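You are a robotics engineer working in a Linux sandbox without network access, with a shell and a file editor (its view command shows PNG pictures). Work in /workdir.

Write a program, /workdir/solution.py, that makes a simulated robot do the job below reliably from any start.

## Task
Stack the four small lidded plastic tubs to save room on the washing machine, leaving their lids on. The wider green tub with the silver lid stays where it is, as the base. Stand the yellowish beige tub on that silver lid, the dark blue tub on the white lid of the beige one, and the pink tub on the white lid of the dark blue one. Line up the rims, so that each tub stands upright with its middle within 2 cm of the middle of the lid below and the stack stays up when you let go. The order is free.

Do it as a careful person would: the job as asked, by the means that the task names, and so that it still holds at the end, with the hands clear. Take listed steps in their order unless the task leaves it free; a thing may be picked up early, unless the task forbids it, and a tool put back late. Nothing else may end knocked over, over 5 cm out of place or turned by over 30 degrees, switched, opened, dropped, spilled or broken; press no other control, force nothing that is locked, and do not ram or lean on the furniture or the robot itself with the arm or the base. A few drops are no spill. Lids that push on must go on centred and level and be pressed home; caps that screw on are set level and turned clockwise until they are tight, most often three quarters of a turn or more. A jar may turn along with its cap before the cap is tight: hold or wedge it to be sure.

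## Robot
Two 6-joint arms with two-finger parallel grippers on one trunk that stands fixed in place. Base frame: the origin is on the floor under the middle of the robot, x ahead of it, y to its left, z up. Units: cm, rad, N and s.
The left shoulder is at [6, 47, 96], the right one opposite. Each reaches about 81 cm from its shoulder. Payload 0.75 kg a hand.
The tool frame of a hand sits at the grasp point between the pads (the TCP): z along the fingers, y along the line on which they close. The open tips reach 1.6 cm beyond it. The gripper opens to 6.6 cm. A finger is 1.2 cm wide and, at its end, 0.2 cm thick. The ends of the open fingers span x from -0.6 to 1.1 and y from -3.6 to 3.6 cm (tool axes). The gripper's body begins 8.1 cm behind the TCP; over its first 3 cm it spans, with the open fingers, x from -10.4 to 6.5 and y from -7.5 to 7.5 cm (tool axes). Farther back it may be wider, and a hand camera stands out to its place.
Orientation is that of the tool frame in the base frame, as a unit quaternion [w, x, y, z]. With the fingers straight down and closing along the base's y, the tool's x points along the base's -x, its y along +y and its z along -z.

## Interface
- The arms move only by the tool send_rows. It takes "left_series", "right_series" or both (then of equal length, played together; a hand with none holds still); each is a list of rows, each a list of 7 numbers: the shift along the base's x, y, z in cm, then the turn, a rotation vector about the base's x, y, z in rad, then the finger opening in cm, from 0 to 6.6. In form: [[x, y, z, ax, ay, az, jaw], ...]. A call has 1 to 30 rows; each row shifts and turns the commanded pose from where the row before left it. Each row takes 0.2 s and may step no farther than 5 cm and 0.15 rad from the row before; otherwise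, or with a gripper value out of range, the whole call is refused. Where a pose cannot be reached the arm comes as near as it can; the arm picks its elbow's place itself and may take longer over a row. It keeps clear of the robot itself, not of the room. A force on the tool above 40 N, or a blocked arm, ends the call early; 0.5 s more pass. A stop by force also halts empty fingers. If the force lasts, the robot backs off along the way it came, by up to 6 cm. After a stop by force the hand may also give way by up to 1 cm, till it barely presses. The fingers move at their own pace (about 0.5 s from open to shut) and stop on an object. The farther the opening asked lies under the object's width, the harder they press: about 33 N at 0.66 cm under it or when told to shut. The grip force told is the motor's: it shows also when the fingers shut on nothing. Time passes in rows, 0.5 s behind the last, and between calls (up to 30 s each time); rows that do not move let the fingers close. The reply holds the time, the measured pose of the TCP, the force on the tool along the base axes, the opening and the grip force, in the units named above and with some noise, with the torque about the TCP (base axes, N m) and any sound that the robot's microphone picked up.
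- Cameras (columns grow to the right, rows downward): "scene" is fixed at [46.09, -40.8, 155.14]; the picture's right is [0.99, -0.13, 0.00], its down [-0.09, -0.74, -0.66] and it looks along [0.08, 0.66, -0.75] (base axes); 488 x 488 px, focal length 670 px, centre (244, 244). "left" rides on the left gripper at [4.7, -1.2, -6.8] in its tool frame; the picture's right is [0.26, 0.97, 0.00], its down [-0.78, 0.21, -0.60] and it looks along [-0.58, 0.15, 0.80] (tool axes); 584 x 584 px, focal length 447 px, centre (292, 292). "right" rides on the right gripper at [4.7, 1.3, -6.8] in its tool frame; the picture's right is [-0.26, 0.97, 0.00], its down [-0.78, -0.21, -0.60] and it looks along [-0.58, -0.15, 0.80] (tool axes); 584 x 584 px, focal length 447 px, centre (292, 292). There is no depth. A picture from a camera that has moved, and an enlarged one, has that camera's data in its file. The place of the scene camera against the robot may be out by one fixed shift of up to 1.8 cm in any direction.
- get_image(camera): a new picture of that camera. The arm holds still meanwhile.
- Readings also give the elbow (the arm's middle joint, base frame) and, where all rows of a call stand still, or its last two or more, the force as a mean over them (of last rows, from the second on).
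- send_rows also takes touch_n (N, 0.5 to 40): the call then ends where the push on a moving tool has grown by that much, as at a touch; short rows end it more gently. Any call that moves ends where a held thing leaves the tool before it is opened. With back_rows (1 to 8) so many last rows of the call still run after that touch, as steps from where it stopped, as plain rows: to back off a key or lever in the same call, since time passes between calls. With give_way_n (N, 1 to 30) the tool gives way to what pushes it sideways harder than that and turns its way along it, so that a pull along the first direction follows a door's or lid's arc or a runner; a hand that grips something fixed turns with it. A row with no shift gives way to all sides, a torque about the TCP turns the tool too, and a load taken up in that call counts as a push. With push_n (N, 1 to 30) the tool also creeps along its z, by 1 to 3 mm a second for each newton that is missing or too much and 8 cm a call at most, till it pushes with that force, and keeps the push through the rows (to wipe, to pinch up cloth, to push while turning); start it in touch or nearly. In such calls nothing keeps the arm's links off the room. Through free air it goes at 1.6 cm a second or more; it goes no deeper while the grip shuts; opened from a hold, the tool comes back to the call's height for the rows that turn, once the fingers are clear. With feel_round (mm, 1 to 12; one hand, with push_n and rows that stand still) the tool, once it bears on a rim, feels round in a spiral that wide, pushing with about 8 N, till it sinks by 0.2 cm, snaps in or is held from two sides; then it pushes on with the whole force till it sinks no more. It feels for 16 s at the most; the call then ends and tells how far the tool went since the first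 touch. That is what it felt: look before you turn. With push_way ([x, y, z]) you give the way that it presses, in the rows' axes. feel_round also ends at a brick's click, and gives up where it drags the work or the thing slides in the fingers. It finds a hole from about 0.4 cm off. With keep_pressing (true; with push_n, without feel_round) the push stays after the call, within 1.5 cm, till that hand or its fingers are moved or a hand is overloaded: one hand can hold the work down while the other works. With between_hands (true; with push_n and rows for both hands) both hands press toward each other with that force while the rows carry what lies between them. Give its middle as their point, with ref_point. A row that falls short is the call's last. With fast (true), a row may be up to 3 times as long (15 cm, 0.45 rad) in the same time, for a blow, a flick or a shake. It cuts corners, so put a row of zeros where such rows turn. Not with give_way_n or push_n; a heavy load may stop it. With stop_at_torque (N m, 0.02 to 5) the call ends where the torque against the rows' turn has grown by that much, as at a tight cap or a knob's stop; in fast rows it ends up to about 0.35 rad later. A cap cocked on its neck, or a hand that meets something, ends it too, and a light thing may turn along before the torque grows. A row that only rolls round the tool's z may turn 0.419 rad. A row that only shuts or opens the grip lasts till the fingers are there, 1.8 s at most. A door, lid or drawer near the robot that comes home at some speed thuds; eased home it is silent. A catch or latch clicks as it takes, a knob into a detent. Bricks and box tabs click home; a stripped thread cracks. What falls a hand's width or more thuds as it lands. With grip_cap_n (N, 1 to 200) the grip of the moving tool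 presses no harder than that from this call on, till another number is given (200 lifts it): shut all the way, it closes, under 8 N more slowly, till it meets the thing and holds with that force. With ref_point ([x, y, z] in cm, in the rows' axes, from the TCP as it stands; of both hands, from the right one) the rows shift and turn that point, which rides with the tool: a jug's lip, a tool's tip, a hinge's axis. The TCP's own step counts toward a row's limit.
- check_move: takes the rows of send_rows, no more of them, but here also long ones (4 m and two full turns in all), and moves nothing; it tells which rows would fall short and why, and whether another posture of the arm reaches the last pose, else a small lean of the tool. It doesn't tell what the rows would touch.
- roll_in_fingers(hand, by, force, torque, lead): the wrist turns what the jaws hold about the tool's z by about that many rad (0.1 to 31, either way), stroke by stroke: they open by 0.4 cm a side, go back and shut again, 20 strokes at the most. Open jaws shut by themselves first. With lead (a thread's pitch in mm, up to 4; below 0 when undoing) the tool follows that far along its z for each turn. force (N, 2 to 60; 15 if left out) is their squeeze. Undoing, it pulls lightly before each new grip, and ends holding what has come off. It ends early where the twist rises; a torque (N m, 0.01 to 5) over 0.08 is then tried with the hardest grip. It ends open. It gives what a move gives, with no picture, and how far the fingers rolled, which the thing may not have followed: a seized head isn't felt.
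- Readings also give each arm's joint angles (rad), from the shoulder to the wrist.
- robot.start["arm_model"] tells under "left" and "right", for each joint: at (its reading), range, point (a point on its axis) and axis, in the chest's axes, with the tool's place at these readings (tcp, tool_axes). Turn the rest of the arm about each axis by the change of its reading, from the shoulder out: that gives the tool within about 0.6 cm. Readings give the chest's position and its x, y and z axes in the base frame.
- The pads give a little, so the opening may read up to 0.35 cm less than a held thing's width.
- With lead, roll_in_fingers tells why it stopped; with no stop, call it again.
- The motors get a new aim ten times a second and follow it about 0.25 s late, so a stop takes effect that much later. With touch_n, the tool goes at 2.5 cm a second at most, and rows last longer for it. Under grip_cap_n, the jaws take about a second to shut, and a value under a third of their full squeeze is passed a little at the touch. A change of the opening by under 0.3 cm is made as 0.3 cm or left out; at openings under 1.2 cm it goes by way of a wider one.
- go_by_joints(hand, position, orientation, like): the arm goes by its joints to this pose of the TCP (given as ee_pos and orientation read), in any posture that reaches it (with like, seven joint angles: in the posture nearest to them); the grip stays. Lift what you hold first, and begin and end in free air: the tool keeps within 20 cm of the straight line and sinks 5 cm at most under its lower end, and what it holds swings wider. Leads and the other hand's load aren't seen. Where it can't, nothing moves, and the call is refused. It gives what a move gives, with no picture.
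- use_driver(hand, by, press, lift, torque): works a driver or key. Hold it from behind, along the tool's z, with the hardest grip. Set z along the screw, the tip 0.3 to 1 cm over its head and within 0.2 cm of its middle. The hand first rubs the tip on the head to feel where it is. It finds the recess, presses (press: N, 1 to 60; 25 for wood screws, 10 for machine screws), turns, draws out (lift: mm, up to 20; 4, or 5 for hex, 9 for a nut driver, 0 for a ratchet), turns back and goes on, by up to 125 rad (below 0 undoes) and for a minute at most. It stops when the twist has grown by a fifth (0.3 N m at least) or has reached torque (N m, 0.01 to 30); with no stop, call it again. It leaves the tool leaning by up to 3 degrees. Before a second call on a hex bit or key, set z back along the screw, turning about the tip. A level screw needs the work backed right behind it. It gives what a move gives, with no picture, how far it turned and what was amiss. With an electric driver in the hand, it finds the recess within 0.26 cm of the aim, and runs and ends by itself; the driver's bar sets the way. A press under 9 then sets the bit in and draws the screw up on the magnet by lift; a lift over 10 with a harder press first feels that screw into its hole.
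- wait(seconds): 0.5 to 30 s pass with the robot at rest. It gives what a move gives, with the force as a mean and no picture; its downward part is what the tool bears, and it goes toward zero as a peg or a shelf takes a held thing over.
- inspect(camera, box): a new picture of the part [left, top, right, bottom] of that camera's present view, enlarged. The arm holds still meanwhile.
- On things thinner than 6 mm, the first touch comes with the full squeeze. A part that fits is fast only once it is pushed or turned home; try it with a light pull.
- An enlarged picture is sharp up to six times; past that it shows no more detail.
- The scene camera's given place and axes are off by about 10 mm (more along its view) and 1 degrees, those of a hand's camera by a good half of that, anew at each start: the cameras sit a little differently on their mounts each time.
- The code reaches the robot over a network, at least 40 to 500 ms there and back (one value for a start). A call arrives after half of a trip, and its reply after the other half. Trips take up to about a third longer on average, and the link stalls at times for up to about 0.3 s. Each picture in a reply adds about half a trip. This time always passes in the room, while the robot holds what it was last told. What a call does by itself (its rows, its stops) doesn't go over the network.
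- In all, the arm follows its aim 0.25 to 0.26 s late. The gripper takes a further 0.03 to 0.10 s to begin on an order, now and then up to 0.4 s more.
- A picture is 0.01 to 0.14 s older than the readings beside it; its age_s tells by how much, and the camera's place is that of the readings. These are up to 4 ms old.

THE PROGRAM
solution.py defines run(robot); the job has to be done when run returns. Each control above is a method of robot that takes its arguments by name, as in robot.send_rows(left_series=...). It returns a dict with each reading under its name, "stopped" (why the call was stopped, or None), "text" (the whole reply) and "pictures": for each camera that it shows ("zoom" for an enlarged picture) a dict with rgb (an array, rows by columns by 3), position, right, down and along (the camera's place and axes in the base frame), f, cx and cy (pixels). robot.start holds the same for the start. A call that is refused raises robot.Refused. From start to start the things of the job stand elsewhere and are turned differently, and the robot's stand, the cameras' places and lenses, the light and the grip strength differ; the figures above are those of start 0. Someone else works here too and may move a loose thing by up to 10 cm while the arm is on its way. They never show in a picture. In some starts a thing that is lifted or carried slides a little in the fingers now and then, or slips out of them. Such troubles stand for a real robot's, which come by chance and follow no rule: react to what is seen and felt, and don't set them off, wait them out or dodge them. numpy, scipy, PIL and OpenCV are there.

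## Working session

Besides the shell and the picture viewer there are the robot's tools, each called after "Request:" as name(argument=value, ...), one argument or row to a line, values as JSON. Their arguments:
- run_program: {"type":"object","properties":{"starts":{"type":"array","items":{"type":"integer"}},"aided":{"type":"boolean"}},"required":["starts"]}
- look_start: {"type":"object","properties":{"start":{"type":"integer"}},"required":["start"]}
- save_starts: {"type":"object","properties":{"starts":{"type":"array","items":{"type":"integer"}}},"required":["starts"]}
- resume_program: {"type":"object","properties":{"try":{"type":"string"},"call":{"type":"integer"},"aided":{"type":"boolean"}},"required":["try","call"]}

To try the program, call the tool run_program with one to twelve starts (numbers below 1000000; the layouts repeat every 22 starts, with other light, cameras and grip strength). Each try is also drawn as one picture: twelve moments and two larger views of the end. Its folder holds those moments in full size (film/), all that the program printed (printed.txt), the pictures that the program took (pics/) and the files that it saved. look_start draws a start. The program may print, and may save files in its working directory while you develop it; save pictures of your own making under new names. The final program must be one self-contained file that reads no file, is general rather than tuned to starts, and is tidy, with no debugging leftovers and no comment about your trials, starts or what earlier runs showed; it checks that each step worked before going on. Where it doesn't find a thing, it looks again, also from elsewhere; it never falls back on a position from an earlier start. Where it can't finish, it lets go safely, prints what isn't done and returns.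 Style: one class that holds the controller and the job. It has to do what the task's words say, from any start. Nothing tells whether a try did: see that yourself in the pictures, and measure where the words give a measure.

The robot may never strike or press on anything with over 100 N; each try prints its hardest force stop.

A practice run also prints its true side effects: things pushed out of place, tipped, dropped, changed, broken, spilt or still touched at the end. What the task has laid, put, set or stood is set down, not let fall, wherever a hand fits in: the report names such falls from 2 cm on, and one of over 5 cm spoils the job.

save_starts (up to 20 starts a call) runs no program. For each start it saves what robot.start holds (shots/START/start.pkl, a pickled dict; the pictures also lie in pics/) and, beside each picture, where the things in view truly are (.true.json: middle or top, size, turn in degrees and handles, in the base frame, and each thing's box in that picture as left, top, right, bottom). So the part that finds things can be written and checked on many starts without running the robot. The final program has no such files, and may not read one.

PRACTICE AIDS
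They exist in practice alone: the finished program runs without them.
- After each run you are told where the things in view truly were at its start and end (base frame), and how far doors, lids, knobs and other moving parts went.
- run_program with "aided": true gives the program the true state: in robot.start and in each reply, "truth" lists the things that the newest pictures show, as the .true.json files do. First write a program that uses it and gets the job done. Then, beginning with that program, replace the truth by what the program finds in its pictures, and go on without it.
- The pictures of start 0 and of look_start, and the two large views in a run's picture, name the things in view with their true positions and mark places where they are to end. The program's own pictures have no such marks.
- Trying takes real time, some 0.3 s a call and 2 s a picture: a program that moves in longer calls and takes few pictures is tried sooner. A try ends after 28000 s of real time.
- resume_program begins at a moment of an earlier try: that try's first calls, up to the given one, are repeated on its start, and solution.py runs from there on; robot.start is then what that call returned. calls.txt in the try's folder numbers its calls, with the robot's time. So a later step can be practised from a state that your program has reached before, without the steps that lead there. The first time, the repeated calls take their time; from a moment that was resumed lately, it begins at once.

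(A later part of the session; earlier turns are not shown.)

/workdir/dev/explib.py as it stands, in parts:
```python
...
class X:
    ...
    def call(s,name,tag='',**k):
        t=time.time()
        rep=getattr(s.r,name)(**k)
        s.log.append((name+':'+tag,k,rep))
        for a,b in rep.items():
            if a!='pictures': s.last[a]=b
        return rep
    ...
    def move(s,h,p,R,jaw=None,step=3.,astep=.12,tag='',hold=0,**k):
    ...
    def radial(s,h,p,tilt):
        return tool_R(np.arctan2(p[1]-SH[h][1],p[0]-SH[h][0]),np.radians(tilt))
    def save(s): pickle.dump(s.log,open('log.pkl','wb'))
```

Request:
run_program(
  starts=[0],
  aided=true,
)

```text
start 0: the program ran to its end; ended at 46 s after 59 calls; force stops 0; side effects: none; picture: runs/003_start0/film.png
truly, at the start (base frame, cm): body butter jar middle [62.3, -10.0, 87.5], turned 90.0 degrees; clay mask lid middle [64.3, 3.0, 89.8], turned 90.0 degrees; night cream jar middle [62.3, 16.0, 87.0], turned 90.0 degrees; body butter lid middle [62.3, -10.0, 90.8], turned 90.0 degrees; sugar scrub jar middle [52.3, -2.0, 87.0], turned 90.0 degrees; night cream lid middle [62.3, 16.0, 89.8], turned 90.0 degrees; dosing cup middle [51.9, -23.0, 88.5], turned 90.0 degrees; sugar scrub lid middle [52.3, -2.0, 89.8], turned 90.0 degrees; washing machine program dial middle [36.2, -4.5, 77.6], turned to -0.0 degrees (shut 0.0, open 315.0); washing machine power button middle [37.0, -20.0, 76.0], slid to -0.0 (shut 0.0, open 0.2); washing machine start button middle [37.0, -30.5, 76.0], slid to -0.0 (shut 0.0, open 0.2); washing machine soap drawer middle [45.3, 13.6, 77.0], slid to 0.0 (shut 0.0, open 20.0); tumble dryer start button middle [35.0, 32.5, 76.0], slid to -0.0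 (shut 0.0, open 0.2); tumble dryer power button middle [35.0, 43.0, 76.0], slid to -0.0 (shut 0.0, open 0.2); clay mask jar middle [64.3, 3.0, 87.0], turned 90.0 degrees; jug of liquid wash middle [71.9, -23.0, 91.5], turned -90.0 degrees
truly, at the end (base frame, cm): body butter jar middle [62.3, -10.0, 87.5], turned 90.0 degrees; clay mask lid middle [64.3, 3.0, 89.8], turned 90.0 degrees; night cream jar middle [62.3, 16.0, 87.0], turned 90.0 degrees; body butter lid middle [62.3, -10.0, 90.8], turned 90.0 degrees; sugar scrub jar middle [52.3, -2.0, 87.0], turned 90.0 degrees; night cream lid middle [62.3, 16.0, 89.8], turned 90.0 degrees; sugar scrub lid middle [52.3, -2.0, 89.8], turned 90.0 degrees; dosing cup middle [51.9, -23.0, 88.5], turned 90.0 degrees; clay mask jar middle [64.3, 3.0, 87.0], turned 90.0 degrees; washing machine soap drawer middle [45.3, 13.6, 77.0], slid to 0.0 (shut 0.0, open 20.0); jug of liquid wash middle [71.9, -23.0, 91.5], turned -90.0 degrees; washing machine program dial middle [36.2, -4.5, 77.6], turned to -0.0 degrees (shut 0.0, open 315.0); glass cleaner spray middle [80.6, 17.0, 98.5], turned -90.0 degrees; glass cleaner spray trigger middle [80.6, 20.7, 107.5], turned to -0.0 degrees (shut 0.0, open 20.0); limescale remover spray trigger middle [80.6, 4.7, 107.5], turned to -0.0 degrees (shut 0.0, open 20.0); limescale remover spray middle [80.6, 1.0, 98.5], turned -90.0 degrees
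truly, parts that move: washing machine program dial turns from 0 (shut) to 315 (open) degrees: -0 at the start, -0 to -0 on the way, -0 at the end; washing machine power button slides from 0 (shut) to 2 (open) mm: -0 at the start, -0 to -0 on the way, -0 at the end; washing machine start button slides from 0 (shut) to 2 (open) mm: -0 at the start, -0 to -0 on the way, -0 at the end; washing machine soap drawer slides from 0 (shut) to 200 (open) mm: 0 at the start, 0 to 0 on the way, 0 at the end; tumble dryer start button slides from 0 (shut) to 2 (open) mm: -0 at the start, -0 to -0 on the way, -0 at the end; tumble dryer power button slides from 0 (shut) to 2 (open) mm: -0 at the start, -0 to -0 on the way, -0 at the end; glass cleaner spray trigger turns from 0 (shut) to 20 (open) degrees: -0 at the start, -0 to -0 on the way, -0 at the end; limescale remover spray trigger turns from 0 (shut) to 20 (open) degrees: -0 at the start, -0 to -0 on the way, -0 at the end
'body butter jar', 'centre': [62.3, -10.0, 87.5], 'size': [6.0, 6.0, 5.0], 'yaw': 90.0, 'tilt': 0, 'foot_top_z': [85.0, 90.0]}, {'name': 'clay mask lid', 'centre': [64.3, 3.0, 89.8], 'size': [7.1, 7.1, 1.4], 'yaw': 90.0, 'tilt': 0, 'foot_top_z': [89.1, 90.5]}, {'name': 'night cream jar', 'centre': [62.3, 16.0, 87.0], 'size': [6.0, 6.0, 4.0], 'yaw': 90.0, 'tilt': 0, 'foot_top_z': [85.0, 89.0]}, {'name': 'body butter lid', 'centre': [62.3, -10.0, 90.8], 'size': [6.1, 6.1, 1.4], 'yaw': 90.0, 'tilt': 0, 'foot_top_z': [90.1, 91.5]}, {'name': 'sugar scrub jar', 'centre': [52.3, -2.0, 87.0], 'size': [6.0, 6.0, 4.0], 'yaw': 90.0, 'tilt': 0, 'foot_top_z': [85.0, 89.0]}, {'name': 'night cream lid', 'centre': [62.3, 16.0, 89.8], 'size': [6.1, 6.1, 1.4], 'yaw': 90.0, 'tilt': 0, 'foot_top_z': [89.1, 90.5]}, {'name': 'sugar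 scrub lid', 'centre': [52.3, -2.0, 89.8], 'size': [6.1, 6.1, 1.4], 'yaw': 90.0, 'tilt': 0, 'foot_top_z': [89.1, 90.5]}, {'name': 'dosing cup', 'centre': [51.9, -23.0, 88.5], 'size': [6.6, 6.3, 7.0], 'yaw': 90.0, 'tilt': 0, 'foot_top_z': [85.0, 92.0]}, {'name': 'clay mask jar', 'centre': [64.3, 3.0, 87.0], 'size': [7.0, 7.0, 4.0], 'yaw': 90.0, 'tilt': 0, 'foot_top_z': [85.0, 89.0]}, {'name': 'washing machine soap drawer', 'centre': [45.3, 13.6, 77.0], 'handles': [[34.8, 14.0, 75.1]], 'moves': 'slides', 'axis': [-1.0, 0.0, 0.0], 'now': 0.0, 'shut_open': [0.0, 20.0]}, {'name': 'jug of liquid wash', 'centre': [71.9, -23.0, 91.5], 'size': [8.0, 7.6, 13.0], 'yaw': -90.0, 'tilt': 0, 'foot_top_z': [85.0, 98.0]}, {'name': 'washing machine program dial', 'centre': [36.2, -4.5, 77.6], 'handles': [[36.0, -4.5, 77.6]], 'moves': 'turns', 'axis': [1.0, 0.0, 0.0], 'pivot': [37.2, -4.5, 77.6], 'now': -0.0, 'shut_open': [0.0, 315.0]}, {'name': 'glass cleaner spray', 'centre': [80.6, 17.0, 98.5], 'size': [11.1, 5.8, 27.0], 'yaw': -90.0, 'tilt': 0, 'foot_top_z': [85.0, 112.0]}, {'name': 'glass cleaner spray trigger', 'centre': [80.6, 20.7, 107.5], 'handles': [[80.6, 21.4, 107.0]], 'moves': 'turns', 'axis': [-1.0, 0.0, 0.0], 'pivot': [80.6, 20.3, 109.8], 'now': -0.0, 'shut_open': [0.0, 20.0]}, {'name': 'limescale remover spray trigger', 'centre': [80.6, 4.7, 107.5], 'handles': [[80.6, 5.4, 107.0]], 'moves': 'turns', 'axis': [-1.0, 0.0, 0.0], 'pivot': [80.6, 4.3, 109.8], 'now': -0.0, 'shut_open': [0.0, 20.0]}, {'name': 'limescale remover spray', 'centre': [80.6, 1.0, 98.5], 'size': [11.1, 5.8, 27.0], 'yaw': -90.0, 'tilt': 0, 'foot_top_z': [85.0, 112.0]}], 'pictures': {}}
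```

```bash
cd /workdir; ls runs/003_start0 runs/003_start0/pics | head -70; cut -c1-420 runs/003_start0/printed.txt; head -20 runs/003_start0/calls.txt | cut -c1-200
```

```text
runs/003_start0:
calls.txt
film
film.png
log.pkl
pics
printed.txt
solution.py

runs/003_start0/pics:
000_left.json
000_left.png
000_right.json
000_right.png
000_scene.json
000_scene.png
003_left.json
003_left.png
005_left.json
005_left.png
008_left.json
008_left.png
010_left.json
010_left.png
012_left.json
012_left.png
014_left.json
014_left.png
018_right.json
018_right.png
020_right.json
020_right.png
022_right.json
022_right.png
025_right.json
025_right.png
027_right.json
027_right.png
029_right.json
029_right.png
030_scene.json
030_scene.png
032_left.json
032_left.png
033_scene.json
033_scene.png
034_zoom.json
034_zoom.png
['stopped', 'text', 't', 'left_ee_pos', 'left_orientation', 'left_force', 'left_ft_torque', 'left_width', 'left_gripper_force', 'left_joint angles', 'left_elbow', 'right_ee_pos', 'right_orientation', 'right_force', 'right_ft_torque', 'right_width', 'right_gripper_force', 'right_joint angles', 'right_elbow', 'chest position', 'chest axes', 'truth', 'pictures', 'arm_model']
['Refused', '__class__', '__delattr__', '__dict__', '__dir__', '__doc__', '__eq__', '__firstlineno__', '__format__', '__ge__', '__getattr__', '__getattribute__', '__getstate__', '__gt__', '__hash__', '__init__', '__init_subclass__', '__le__', '__lt__', '__module__', '__ne__', '__new__', '__reduce__', '__reduce_ex__', '__repr__', '__setattr__', '__sizeof__', '__static_attributes__', '__str__', '__subclasshook__', '__w
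{'body butter jar': array([ 62.3, -10. ,  87.5]), 'clay mask lid': array([64.3,  3. , 89.8]), 'night cream jar': array([62.3, 16. , 87. ]), 'body butter lid': array([ 62.3, -10. ,  90.8]), 'sugar scrub jar': array([52.3, -2. , 87. ]), 'night cream lid': array([62.3, 16. , 89.8]), 'dosing cup': array([ 51.9, -23. ,  88.5]), 'sugar scrub lid': array([52.3, -2. , 89.8]), 'washing machine program dial': array([36.2, -4.5
go left t 1.8 cmd [ 45.  22. 104.] err [-0.21  0.23  0.71] rot [-0.77  0.16 -0.29] F [1.2, -0.9, 6.8] w 6.61 0.1 stop None []
t: 1.8
left_ee_pos: [44.79, 22.23, 104.71]
left_orientation: [0.167, 0.278, 0.944, -0.056]
left_force: [1.2, -0.9, 6.8]
left_ft_torque: [0.2, 0.21, -0.04]
left_width: 6.61
left_gripper_force: 0.1
left_joint angles: [0.56, 0.108, 0.0, 1.52, 0.019, 1.159, -0.017]
left_elbow: [13.79, 42.1, 125.2]
right_ee_pos: [31.65, -15.9, 105.09]
right_orientation: [-0.003, -0.001, 1.0, -0.005]
right_force: [0.3, 0.5, 0.7]
right_ft_torque: [-0.1, -0.04, -0.01]
right_width: 6.61
right_gripper_force: 0.0
right_joint angles: [0.881, 0.157, 0.0, 1.401, 0.0, 1.597, 0.88]
right_elbow: [12.7, -38.8, 124.7]
left joints allow a turn about the tool's z of: [2.967, -2.967]
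chest position: [-0.01, 0.01, 95.99]
chest axes: [[1.0, 0.0, 0.0], [0.0, 1.0, 0.0], [0.0, 0.0, 1.0]]
jaw left t 3.0 cmd [ 45.  22. 104.] err [-0.13  0.22  0.62] rot [-1.02  0.12 -0.32] F [0.2, -1.4, 6.4] w 6.61 0.1 stop None []
jaw left t 4.4 cmd [ 45.  22. 104.] err [-0.13  0.21  0.54] rot [-0.91  0.09 -0.3 ] F [2.3, -1.0, 6.4] w 5.02 0.0 stop None []
jaw left t 5.9 cmd [ 45.  22. 104.] err [-0.12  0.25  0.49] rot [-0.77  0.16 -0.29] F [-2.1, 2.9, 2.8] w 3.5 0.1 stop None []
jaw left t 7.6 cmd [ 45.  22. 104.] err [-0.1   0.3   0.43] rot [-0.67  0.13 -0.27] F [-3.4, 2.9, 0.7] w 2.01 0.1 stop None []
jaw left t 8.9 cmd [ 45.  22. 104.] err [-0.1   0.25  0.41] rot [-0.88  0.19 -0.31] F [-1.1, 0.7, 3.1] w 0.0 25.9 stop None []
jaw left t 10.6 cmd [ 45.  22. 104.] err [-0.08  0.3   0.39] rot [-0.61  0.23 -0.38] F [-5.4, 4.5, -1.5] w 6.57 0.0 stop None []
go right t 12.7 cmd [ 47. -16. 106.] err [-0.46 -0.21 -0.06] rot [-0.22  1.22  0.13] F [-16.6, -10.9, -7.1] w 6.61 0.1 stop None []
t: 12.7
left_ee_pos: [44.91, 22.27, 104.39]
left_orientation: [0.166, 0.279, 0.944, -0.055]
left_force: [-5.7, 4.3, -0.7]
left_ft_torque: [-0.2, -0.17, 0.02]
left_width: 6.57
left_gripper_force: 0.1
left_joint angles: [0.559, 0.112, 0.0, 1.525, 0.017, 1.152, -0.021]
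left_elbow: [13.89, 42.09, 125.08]
right_ee_pos: [46.54, -16.21, 105.94]
right_orientation: [0.154, -0.314, 0.935, 0.057]
right_force: [-16.6, -10.9, -7.1]
right_ft_torque: [-0.29, 0.27, -0.05]
right_width: 6.61
right_gripper_force: 0.1
right_joint angles: [0.646, 0.297, 0.0, 1.21, 0.012, 1.304, -0.003]
right_elbow: [17.6, -38.31, 122.89]
right joints allow a turn about the tool's z of: [2.967, -2.967]
chest position: [-0.01, 0.01, 95.99]
chest axes: [[1.0, 0.0, 0.0], [0.0, 1.0, 0.0], [0.0, 0.0, 1.0]]
jaw right t 13.8 cmd [ 47. -16. 106.] err [-0.38 -0.19 -0.02] rot [-0.07  1.15  0.15] F [-14.7, -9.9, -5.9] w 6.61 0.0 stop None []
jaw right t 15.5 cmd [ 47. -16. 106.] err [-0.28 -0.14  0.05] rot [0.15 0.85 0.18] F [-9.5, -6.9, -2.5] w 5.02 0.0 stop None []
jaw right t 17.0 cmd [ 47. -16. 106.] err [-0.17 -0.05  0.07] rot [0.36 0.56 0.18] F [0.3, 1.1, 3.2] w 3.5 0.1 stop None []
jaw right t 18.5 cmd [ 47. -16. 106.] err [-0.19 -0.08  0.06] rot [0.29 0.78 0.19] F [-10.9, -7.2, -5.3] w 2.01 0.1 stop None []
jaw right t 20.0 cmd [ 47. -16. 106.] err [-0.21 -0.03  0.06] rot [0.45 0.71 0.1 ] F [-5.8, -2.9, -0.1] w 0.0 25.4 stop None []
jaw right t 21.6 cmd [ 47. -16. 106.] err [-0.2  -0.02  0.06] rot [0.58 0.75 0.01] F [-5.4, -2.9, -0.5] w 6.57 0.1 stop None []
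taken ['stopped', 'text', 'taken', 'truth', 'pictures']
tilt left t 23.6 cmd [ 48.  14. 103.] err [0.03 0.18 0.51] rot [-0.33  0.08 -0.49] F [2.4, -0.8, 6.9] w 6.57 0.0 stop None []
1.88 times; it has an f, cx and cy of its own {'position': array([ 46.09, -40.8 , 155.14]), 'right': array([ 0.992 , -0.1259,  0.    ]), 'down': array([-0.0945, -0.745 , -0.6603]), 'along': array([ 0.0831,  0.6551, -0.751 ]), 'f': 1258.3, 'cx': 458.0, 'cy': 364.1, 'age_s': 0.03, 'rgb': (488, 488, 3)}
lat0.1 left t 24.7 cmd [ 48.06  14.08 103.  ] err [-0.04  0.05  0.51] rot [-0.57  0.   -0.61] F [3.3, -1.1, 5.7] w 6.57 0.1 stop None []
lat0.1 left t 25.5 cmd [ 48.12  14.16 103.  ] err [-0.07  0.02  0.49] rot [-0.52 -0.02 -0.7 ] F [1.2, -0.9, 5.3] w 6.57 0.0 stop None []
lat0.1 left t 26.2 cmd [ 48.19  14.24 103.  ] err [-0.13 -0.03  0.36] rot [-0.49  0.08 -0.72] F [-3.3, 1.8, 2.3] w 6.57 0.1 stop None []
lat0.1 left t 27.0 cmd [ 48.25  14.31 103.  ] err [-0.14 -0.05  0.34] rot [-0.58  0.11 -0.77] F [1.8, -1.8, 4.0] w 6.57 0.1 stop None []
lat0.1 left t 27.8 cmd [ 48.31  14.39 103.  ] err [-0.13 -0.03  0.32] rot [-0.58  0.11 -0.77] F [-2.4, 0.3, 3.5] w 6.57 0.1 stop None []
lat0.2 left t 28.6 cmd [ 48.43  14.55 103.  ] err [-0.15 -0.08  0.34] rot [-0.47  0.13 -0.69] F [-3.4, 1.0, 3.0] w 6.57 0.0 stop None []
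lat0.2 left t 29.3 cmd [ 48.56  14.71 103.  ] err [-0.14 -0.05  0.32] rot [-0.57  0.   -0.61] F [-2.7, 1.5, 2.3] w 6.57 0.0 stop None []
lat-0.1 left t 30.1 cmd [ 48.49  14.63 103.  ] err [-0.07  0.03  0.3 ] rot [-0.57  0.   -0.61] F [-3.1, 2.0, 1.4] w 6.57 0.1 stop None []
lat-0.1 left t 30.9 cmd [ 48.43  14.55 103.  ] err [0.01 0.16 0.26] rot [-0.48  0.13 -0.45] F [-0.7, 2.5, 3.0] w 6.57 0.0 stop None []
lat-0.1 left t 31.7 cmd [ 48.37  14.47 103.  ] err [0.06 0.24 0.24] rot [-0.48  0.13 -0.45] F [-0.8, 2.5, 1.4] w 6.57 0.1 stop None []
lat-0.1 left t 32.4 cmd [ 48.31  14.39 103.  ] err [0.02 0.2  0.19] rot [-0.43  0.28 -0.43] F [-0.6, 1.9, 2.4] w 6.57 0.0 stop None []
lat-0.2 left t 33.2 cmd [ 48.19  14.24 103.  ] err [-0.01  0.15  0.16] rot [-0.4   0.38 -0.45] F [1.4, 2.1, 4.0] w 6.57 0.1 stop None []
lat-0.2 left t 34.0 cmd [ 48.06  14.08 103.  ] err [-0.04  0.11  0.16] rot [-0.4   0.38 -0.45] F [2.0, 0.9, 5.5] w 6.57 0.0 stop None []
lat-0.5 left t 34.9 cmd [ 47.75  13.69 103.  ] err [0.06 0.25 0.13] rot [-0.4   0.38 -0.45] F [3.4, 0.0, 4.5] w 6.57 0.0 stop None []
lat0.5 left t 35.6 cmd [ 48.06  14.08 103.  ] err [-0.14 -0.03  0.14] rot [-0.28  0.01 -0.85] F [1.4, -0.1, 4.4] w 6.57 0.0 stop None []
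z-0.1 left t 36.4 cmd [ 48.06  14.08 102.9 ] err [-0.13 -0.02  0.22] rot [-0.44  0.16 -0.98] F [0.9, 0.0, 3.1] w 6.57 0.0 stop None []
z-0.1 left t 37.2 cmd [ 48.06  14.08 102.8 ] err [-0.15 -0.02  0.3 ] rot [-0.5   0.29 -1.05] F [0.8, -0.7, 3.8] w 6.57 0.1 stop None []
z-0.2 left t 38.0 cmd [ 48.06  14.08 102.6 ] err [-0.17  0.    0.4 ] rot [-0.53  0.2  -1.03] F [2.9, -1.4, 6.3] w 6.57 0.0 stop None []
z-0.2 left t 38.7 cmd [ 48.06  14.08 102.4 ] err [-0.17  0.    0.47] rot [-0.53  0.2  -1.03] F [2.0, -0.1, 6.5] w 6.57 0.0 stop None []
z-0.5 left t 39.5 cmd [ 48.06  14.08 101.9 ] err [-0.15  0.03  0.55] rot [-0.44  0.16 -0.98] F [2.9, -0.6, 5.8] w 6.57 0.0 stop None []
z0.1 left t 40.3 cmd [ 48.06  14.08 102.  ] err [-0.12  0.07  0.43] rot [-0.47  0.07 -0.96] F [1.6, -1.0, 5.1] w 6.57 0.1 stop None []
z0.1 left t 41.1 cmd [ 48.06  14.08 102.1 ] err [-0.15  0.07  0.29] rot [-0.47  0.07 -0.96] F [3.3, 0.1, 4.0] w 6.57 0.1 stop None []
z0.2 left t 41.9 cmd [ 48.06  14.08 102.3 ] err [-0.15  0.12  0.  ] rot [-0.26  0.37 -0.93] F [-2.8, 2.1, -0.1] w 6.57 0.1 stop None []
z0.2 left t 42.6 cmd [ 48.06  14.08 102.5 ] err [-0.19  0.17 -0.33] rot [ 0.03  0.6  -0.8 ] F [-5.7, 3.6, -2.6] w 6.57 0.0 stop None []
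z0.5 left t 43.4 cmd [ 48.06  14.08 103.  ] err [-0.21  0.21 -0.85] rot [ 0.34  1.2  -0.74] F [-6.9, 4.2, -4.5] w 6.57 0.0 stop None []
z0.5 left t 44.2 cmd [ 48.06  14.08 103.5 ] err [-0.15  0.18 -1.17] rot [ 0.52  1.41 -0.69] F [-5.7, 3.9, -6.3] w 6.57 0.1 stop None []
t: 45.8
left_ee_pos: [47.93, 14.24, 102.43]
left_orientation: [0.46, 0.289, 0.823, -0.166]
left_force: [-3.8, 4.0, -5.8]
left_mean force: [-5.0, 3.38, -6.22]
left_ft_torque: [-0.17, -0.21, 0.07]
left_width: 6.57
left_gripper_force: 0.1
left_joint angles: [0.654, 0.098, 0.0, 1.901, 0.208, 0.124, -0.213]
left_elbow: [12.98, 41.61, 125.29]
right_ee_pos: [46.92, -16.09, 105.86]
right_orientation: [0.158, -0.312, 0.935, 0.062]
right_force: [-2.1, 0.1, 0.4]
right_mean force: [-1.79, -1.03, 0.71]
right_ft_torque: [-0.06, 0.01, -0.02]
right_width: 6.57
right_gripper_force: 0.0
right_joint angles: [0.639, 0.304, 0.0, 1.206, 0.021, 1.292, -0.007]
right_elbow: [17.81, -38.29, 122.8]
chest position: [-0.01, 0.01, 95.99]
chest axes: [[1.0, 0.0, 0.0], [0.0, 1.0, 0.0], [0.0, 0.0, 1.0]]
{'stopped': None, 'text': 'left hand would fall short: row 1 (row 1: the arm is stretched; short by 14.3 cm and 0.0 rad; no clear posture reaches the last pose from here)', 'left hand would fall short': 'row 1 (row 1: the arm is stretched; short by 14.3 cm and 0.0 rad; no clear posture reaches the last pose from here)', 'truth': [{'name': 'body butter jar', 'centre': [62.3, -10.0, 87.5], 'size': [6.0, 6.0, 5.0], 'yaw
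1 1.8 s send_rows
2 3.0 s send_rows
3 3.0 s get_image
4 4.4 s send_rows
5 4.5 s get_image
6 5.9 s send_rows
7 6.0 s get_image
8 7.6 s send_rows
9 7.7 s get_image
10 8.9 s send_rows
11 9.0 s get_image
12 10.6 s send_rows
13 10.7 s get_image
14 12.7 s send_rows
15 13.8 s send_rows
16 13.9 s get_image
17 15.5 s send_rows
18 15.6 s get_image
19 17.0 s send_rows
20 17.1 s get_image
```

```bash
cd /workdir; cat > dev/sheet.py <<'EOF'
import sys
from PIL import Image, ImageDraw
import numpy as np
def sheet(files,out,cols=3,size=584,gamma=1):
    rows=(len(files)+cols-1)//cols
    im=Image.new('RGB',(size*cols,size*rows))
    for i,f in enumerate(files):
        p=Image.open(f).convert('RGB') if isinstance(f,str) else Image.fromarray(f)
        if gamma!=1: p=Image.fromarray((255*(np.array(p)/255.)**gamma).astype('uint8'))
        p=p.resize((size,size),Image.LANCZOS)
        ImageDraw.Draw(p).text((5,5),f.split('/')[-1] if isinstance(f,str) else str(i),fill=(255,0,0))
        im.paste(p,(size*(i%cols),size*(i//cols)))
    im.save(out)
if __name__=='__main__':
    sheet(sys.argv[4:],sys.argv[1],int(sys.argv[2]),int(sys.argv[3]))
EOF
cd runs/003_start0/pics; python3 -c "
import sys; sys.path.insert(0,'/workdir/dev')
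from sheet import sheet
sheet(['003_left.png','008_left.png','012_left.png','018_right.png','022_right.png','027_right.png','032_left.png','033_scene.png','034_zoom.png'],'/workdir/dev/a.png',3,584,0.7)"
```

```text
(no output)
```

View /workdir/dev/a.png

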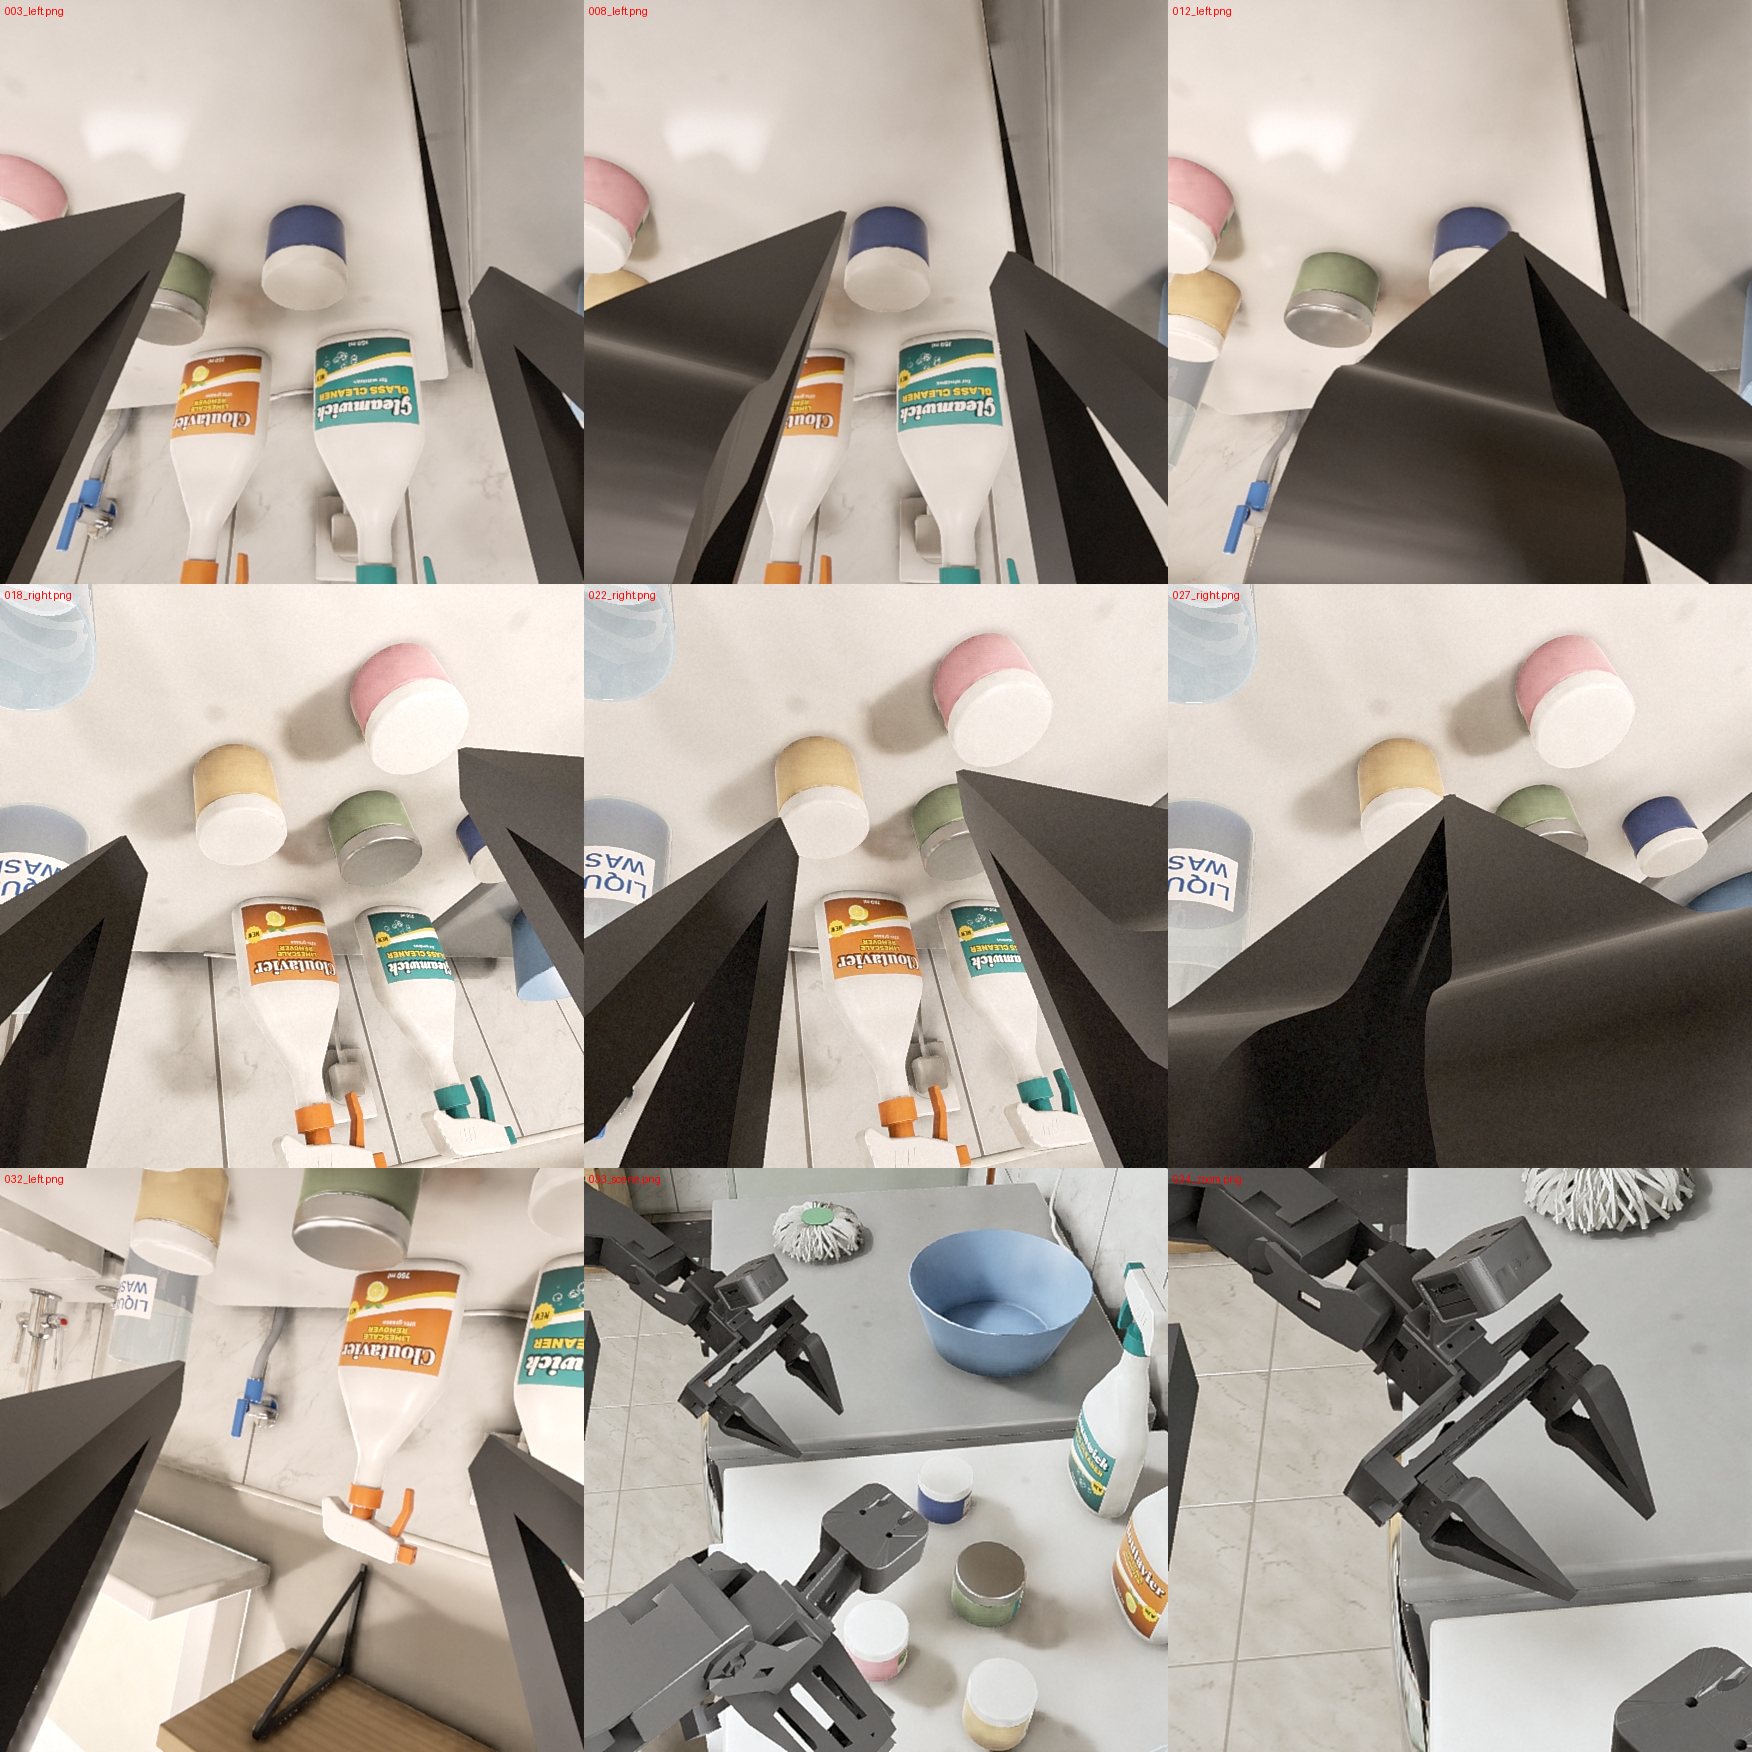

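```bash
cd /workdir; cat dev/explib.py > solution.py; cat >> solution.py <<'EOF'
def run(robot):
    x=X(robot)
    try:
        T={t['name']:np.array(t['centre']) for t in robot.start['truth']}
        G=T['clay mask lid'].copy(); G[2]=88
        tub={'blue':G+[-2,13,0],'beige':G+[-2,-13,0],'pink':G+[-12,-5,0],'green':G}
        def go(h,p,t,tag,roll=0,daz=0):
            p=np.array(p,float)
            R=Rot.from_euler('z',daz,degrees=True).as_matrix()@x.radial(h,p,t)@Rot.from_euler('z',roll,degrees=True).as_matrix()
            x.move(h,p,R,tag=tag,hold=1)
            x.call('get_image',tag,camera=h)
        for h,name in (('left','blue'),('right','beige')):
            home=x.cmd[h]
            s=1 if h=='left' else -1
            x.move(h,[home[0][0],home[0][1],110],home[1])
            v=G+[-20,s*18,20]
            for t in (0,15,30,45): go(h,v,t,f'view{t}')
            go(h,v,15,'view15b'); go(h,v+[0,0,-3],15,'down'); go(h,v,15,'up')
            go(h,v,15,'roll+',roll=15); go(h,v,15,'roll0'); go(h,v,15,'roll-',roll=-15); go(h,v,15,'roll0')
            go(h,v,15,'az+',daz=15); go(h,v,15,'az0'); go(h,v,15,'az-',daz=-15); go(h,v,15,'az0')
            for t in (30,45):
                z=x.radial(h,tub[name],t)[:,2]
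                for d in (16,11,8,6.5,11,16): go(h,tub[name]-d*z+[0,0,1.5],t,f'{name}{t}_{d}')
            z=x.radial(h,G,55)[:,2]
            x.move(h,G-20*z+[0,0,6],x.radial(h,G,55))
            for d in (16,12,8,12,18): go(h,G-d*z+[0,0,6],55,f'green_{d}')
            x.move(h,[home[0][0],home[0][1]+s*8,110],home[1])
    finally: x.save()
EOF
```

```text
(no output)
```

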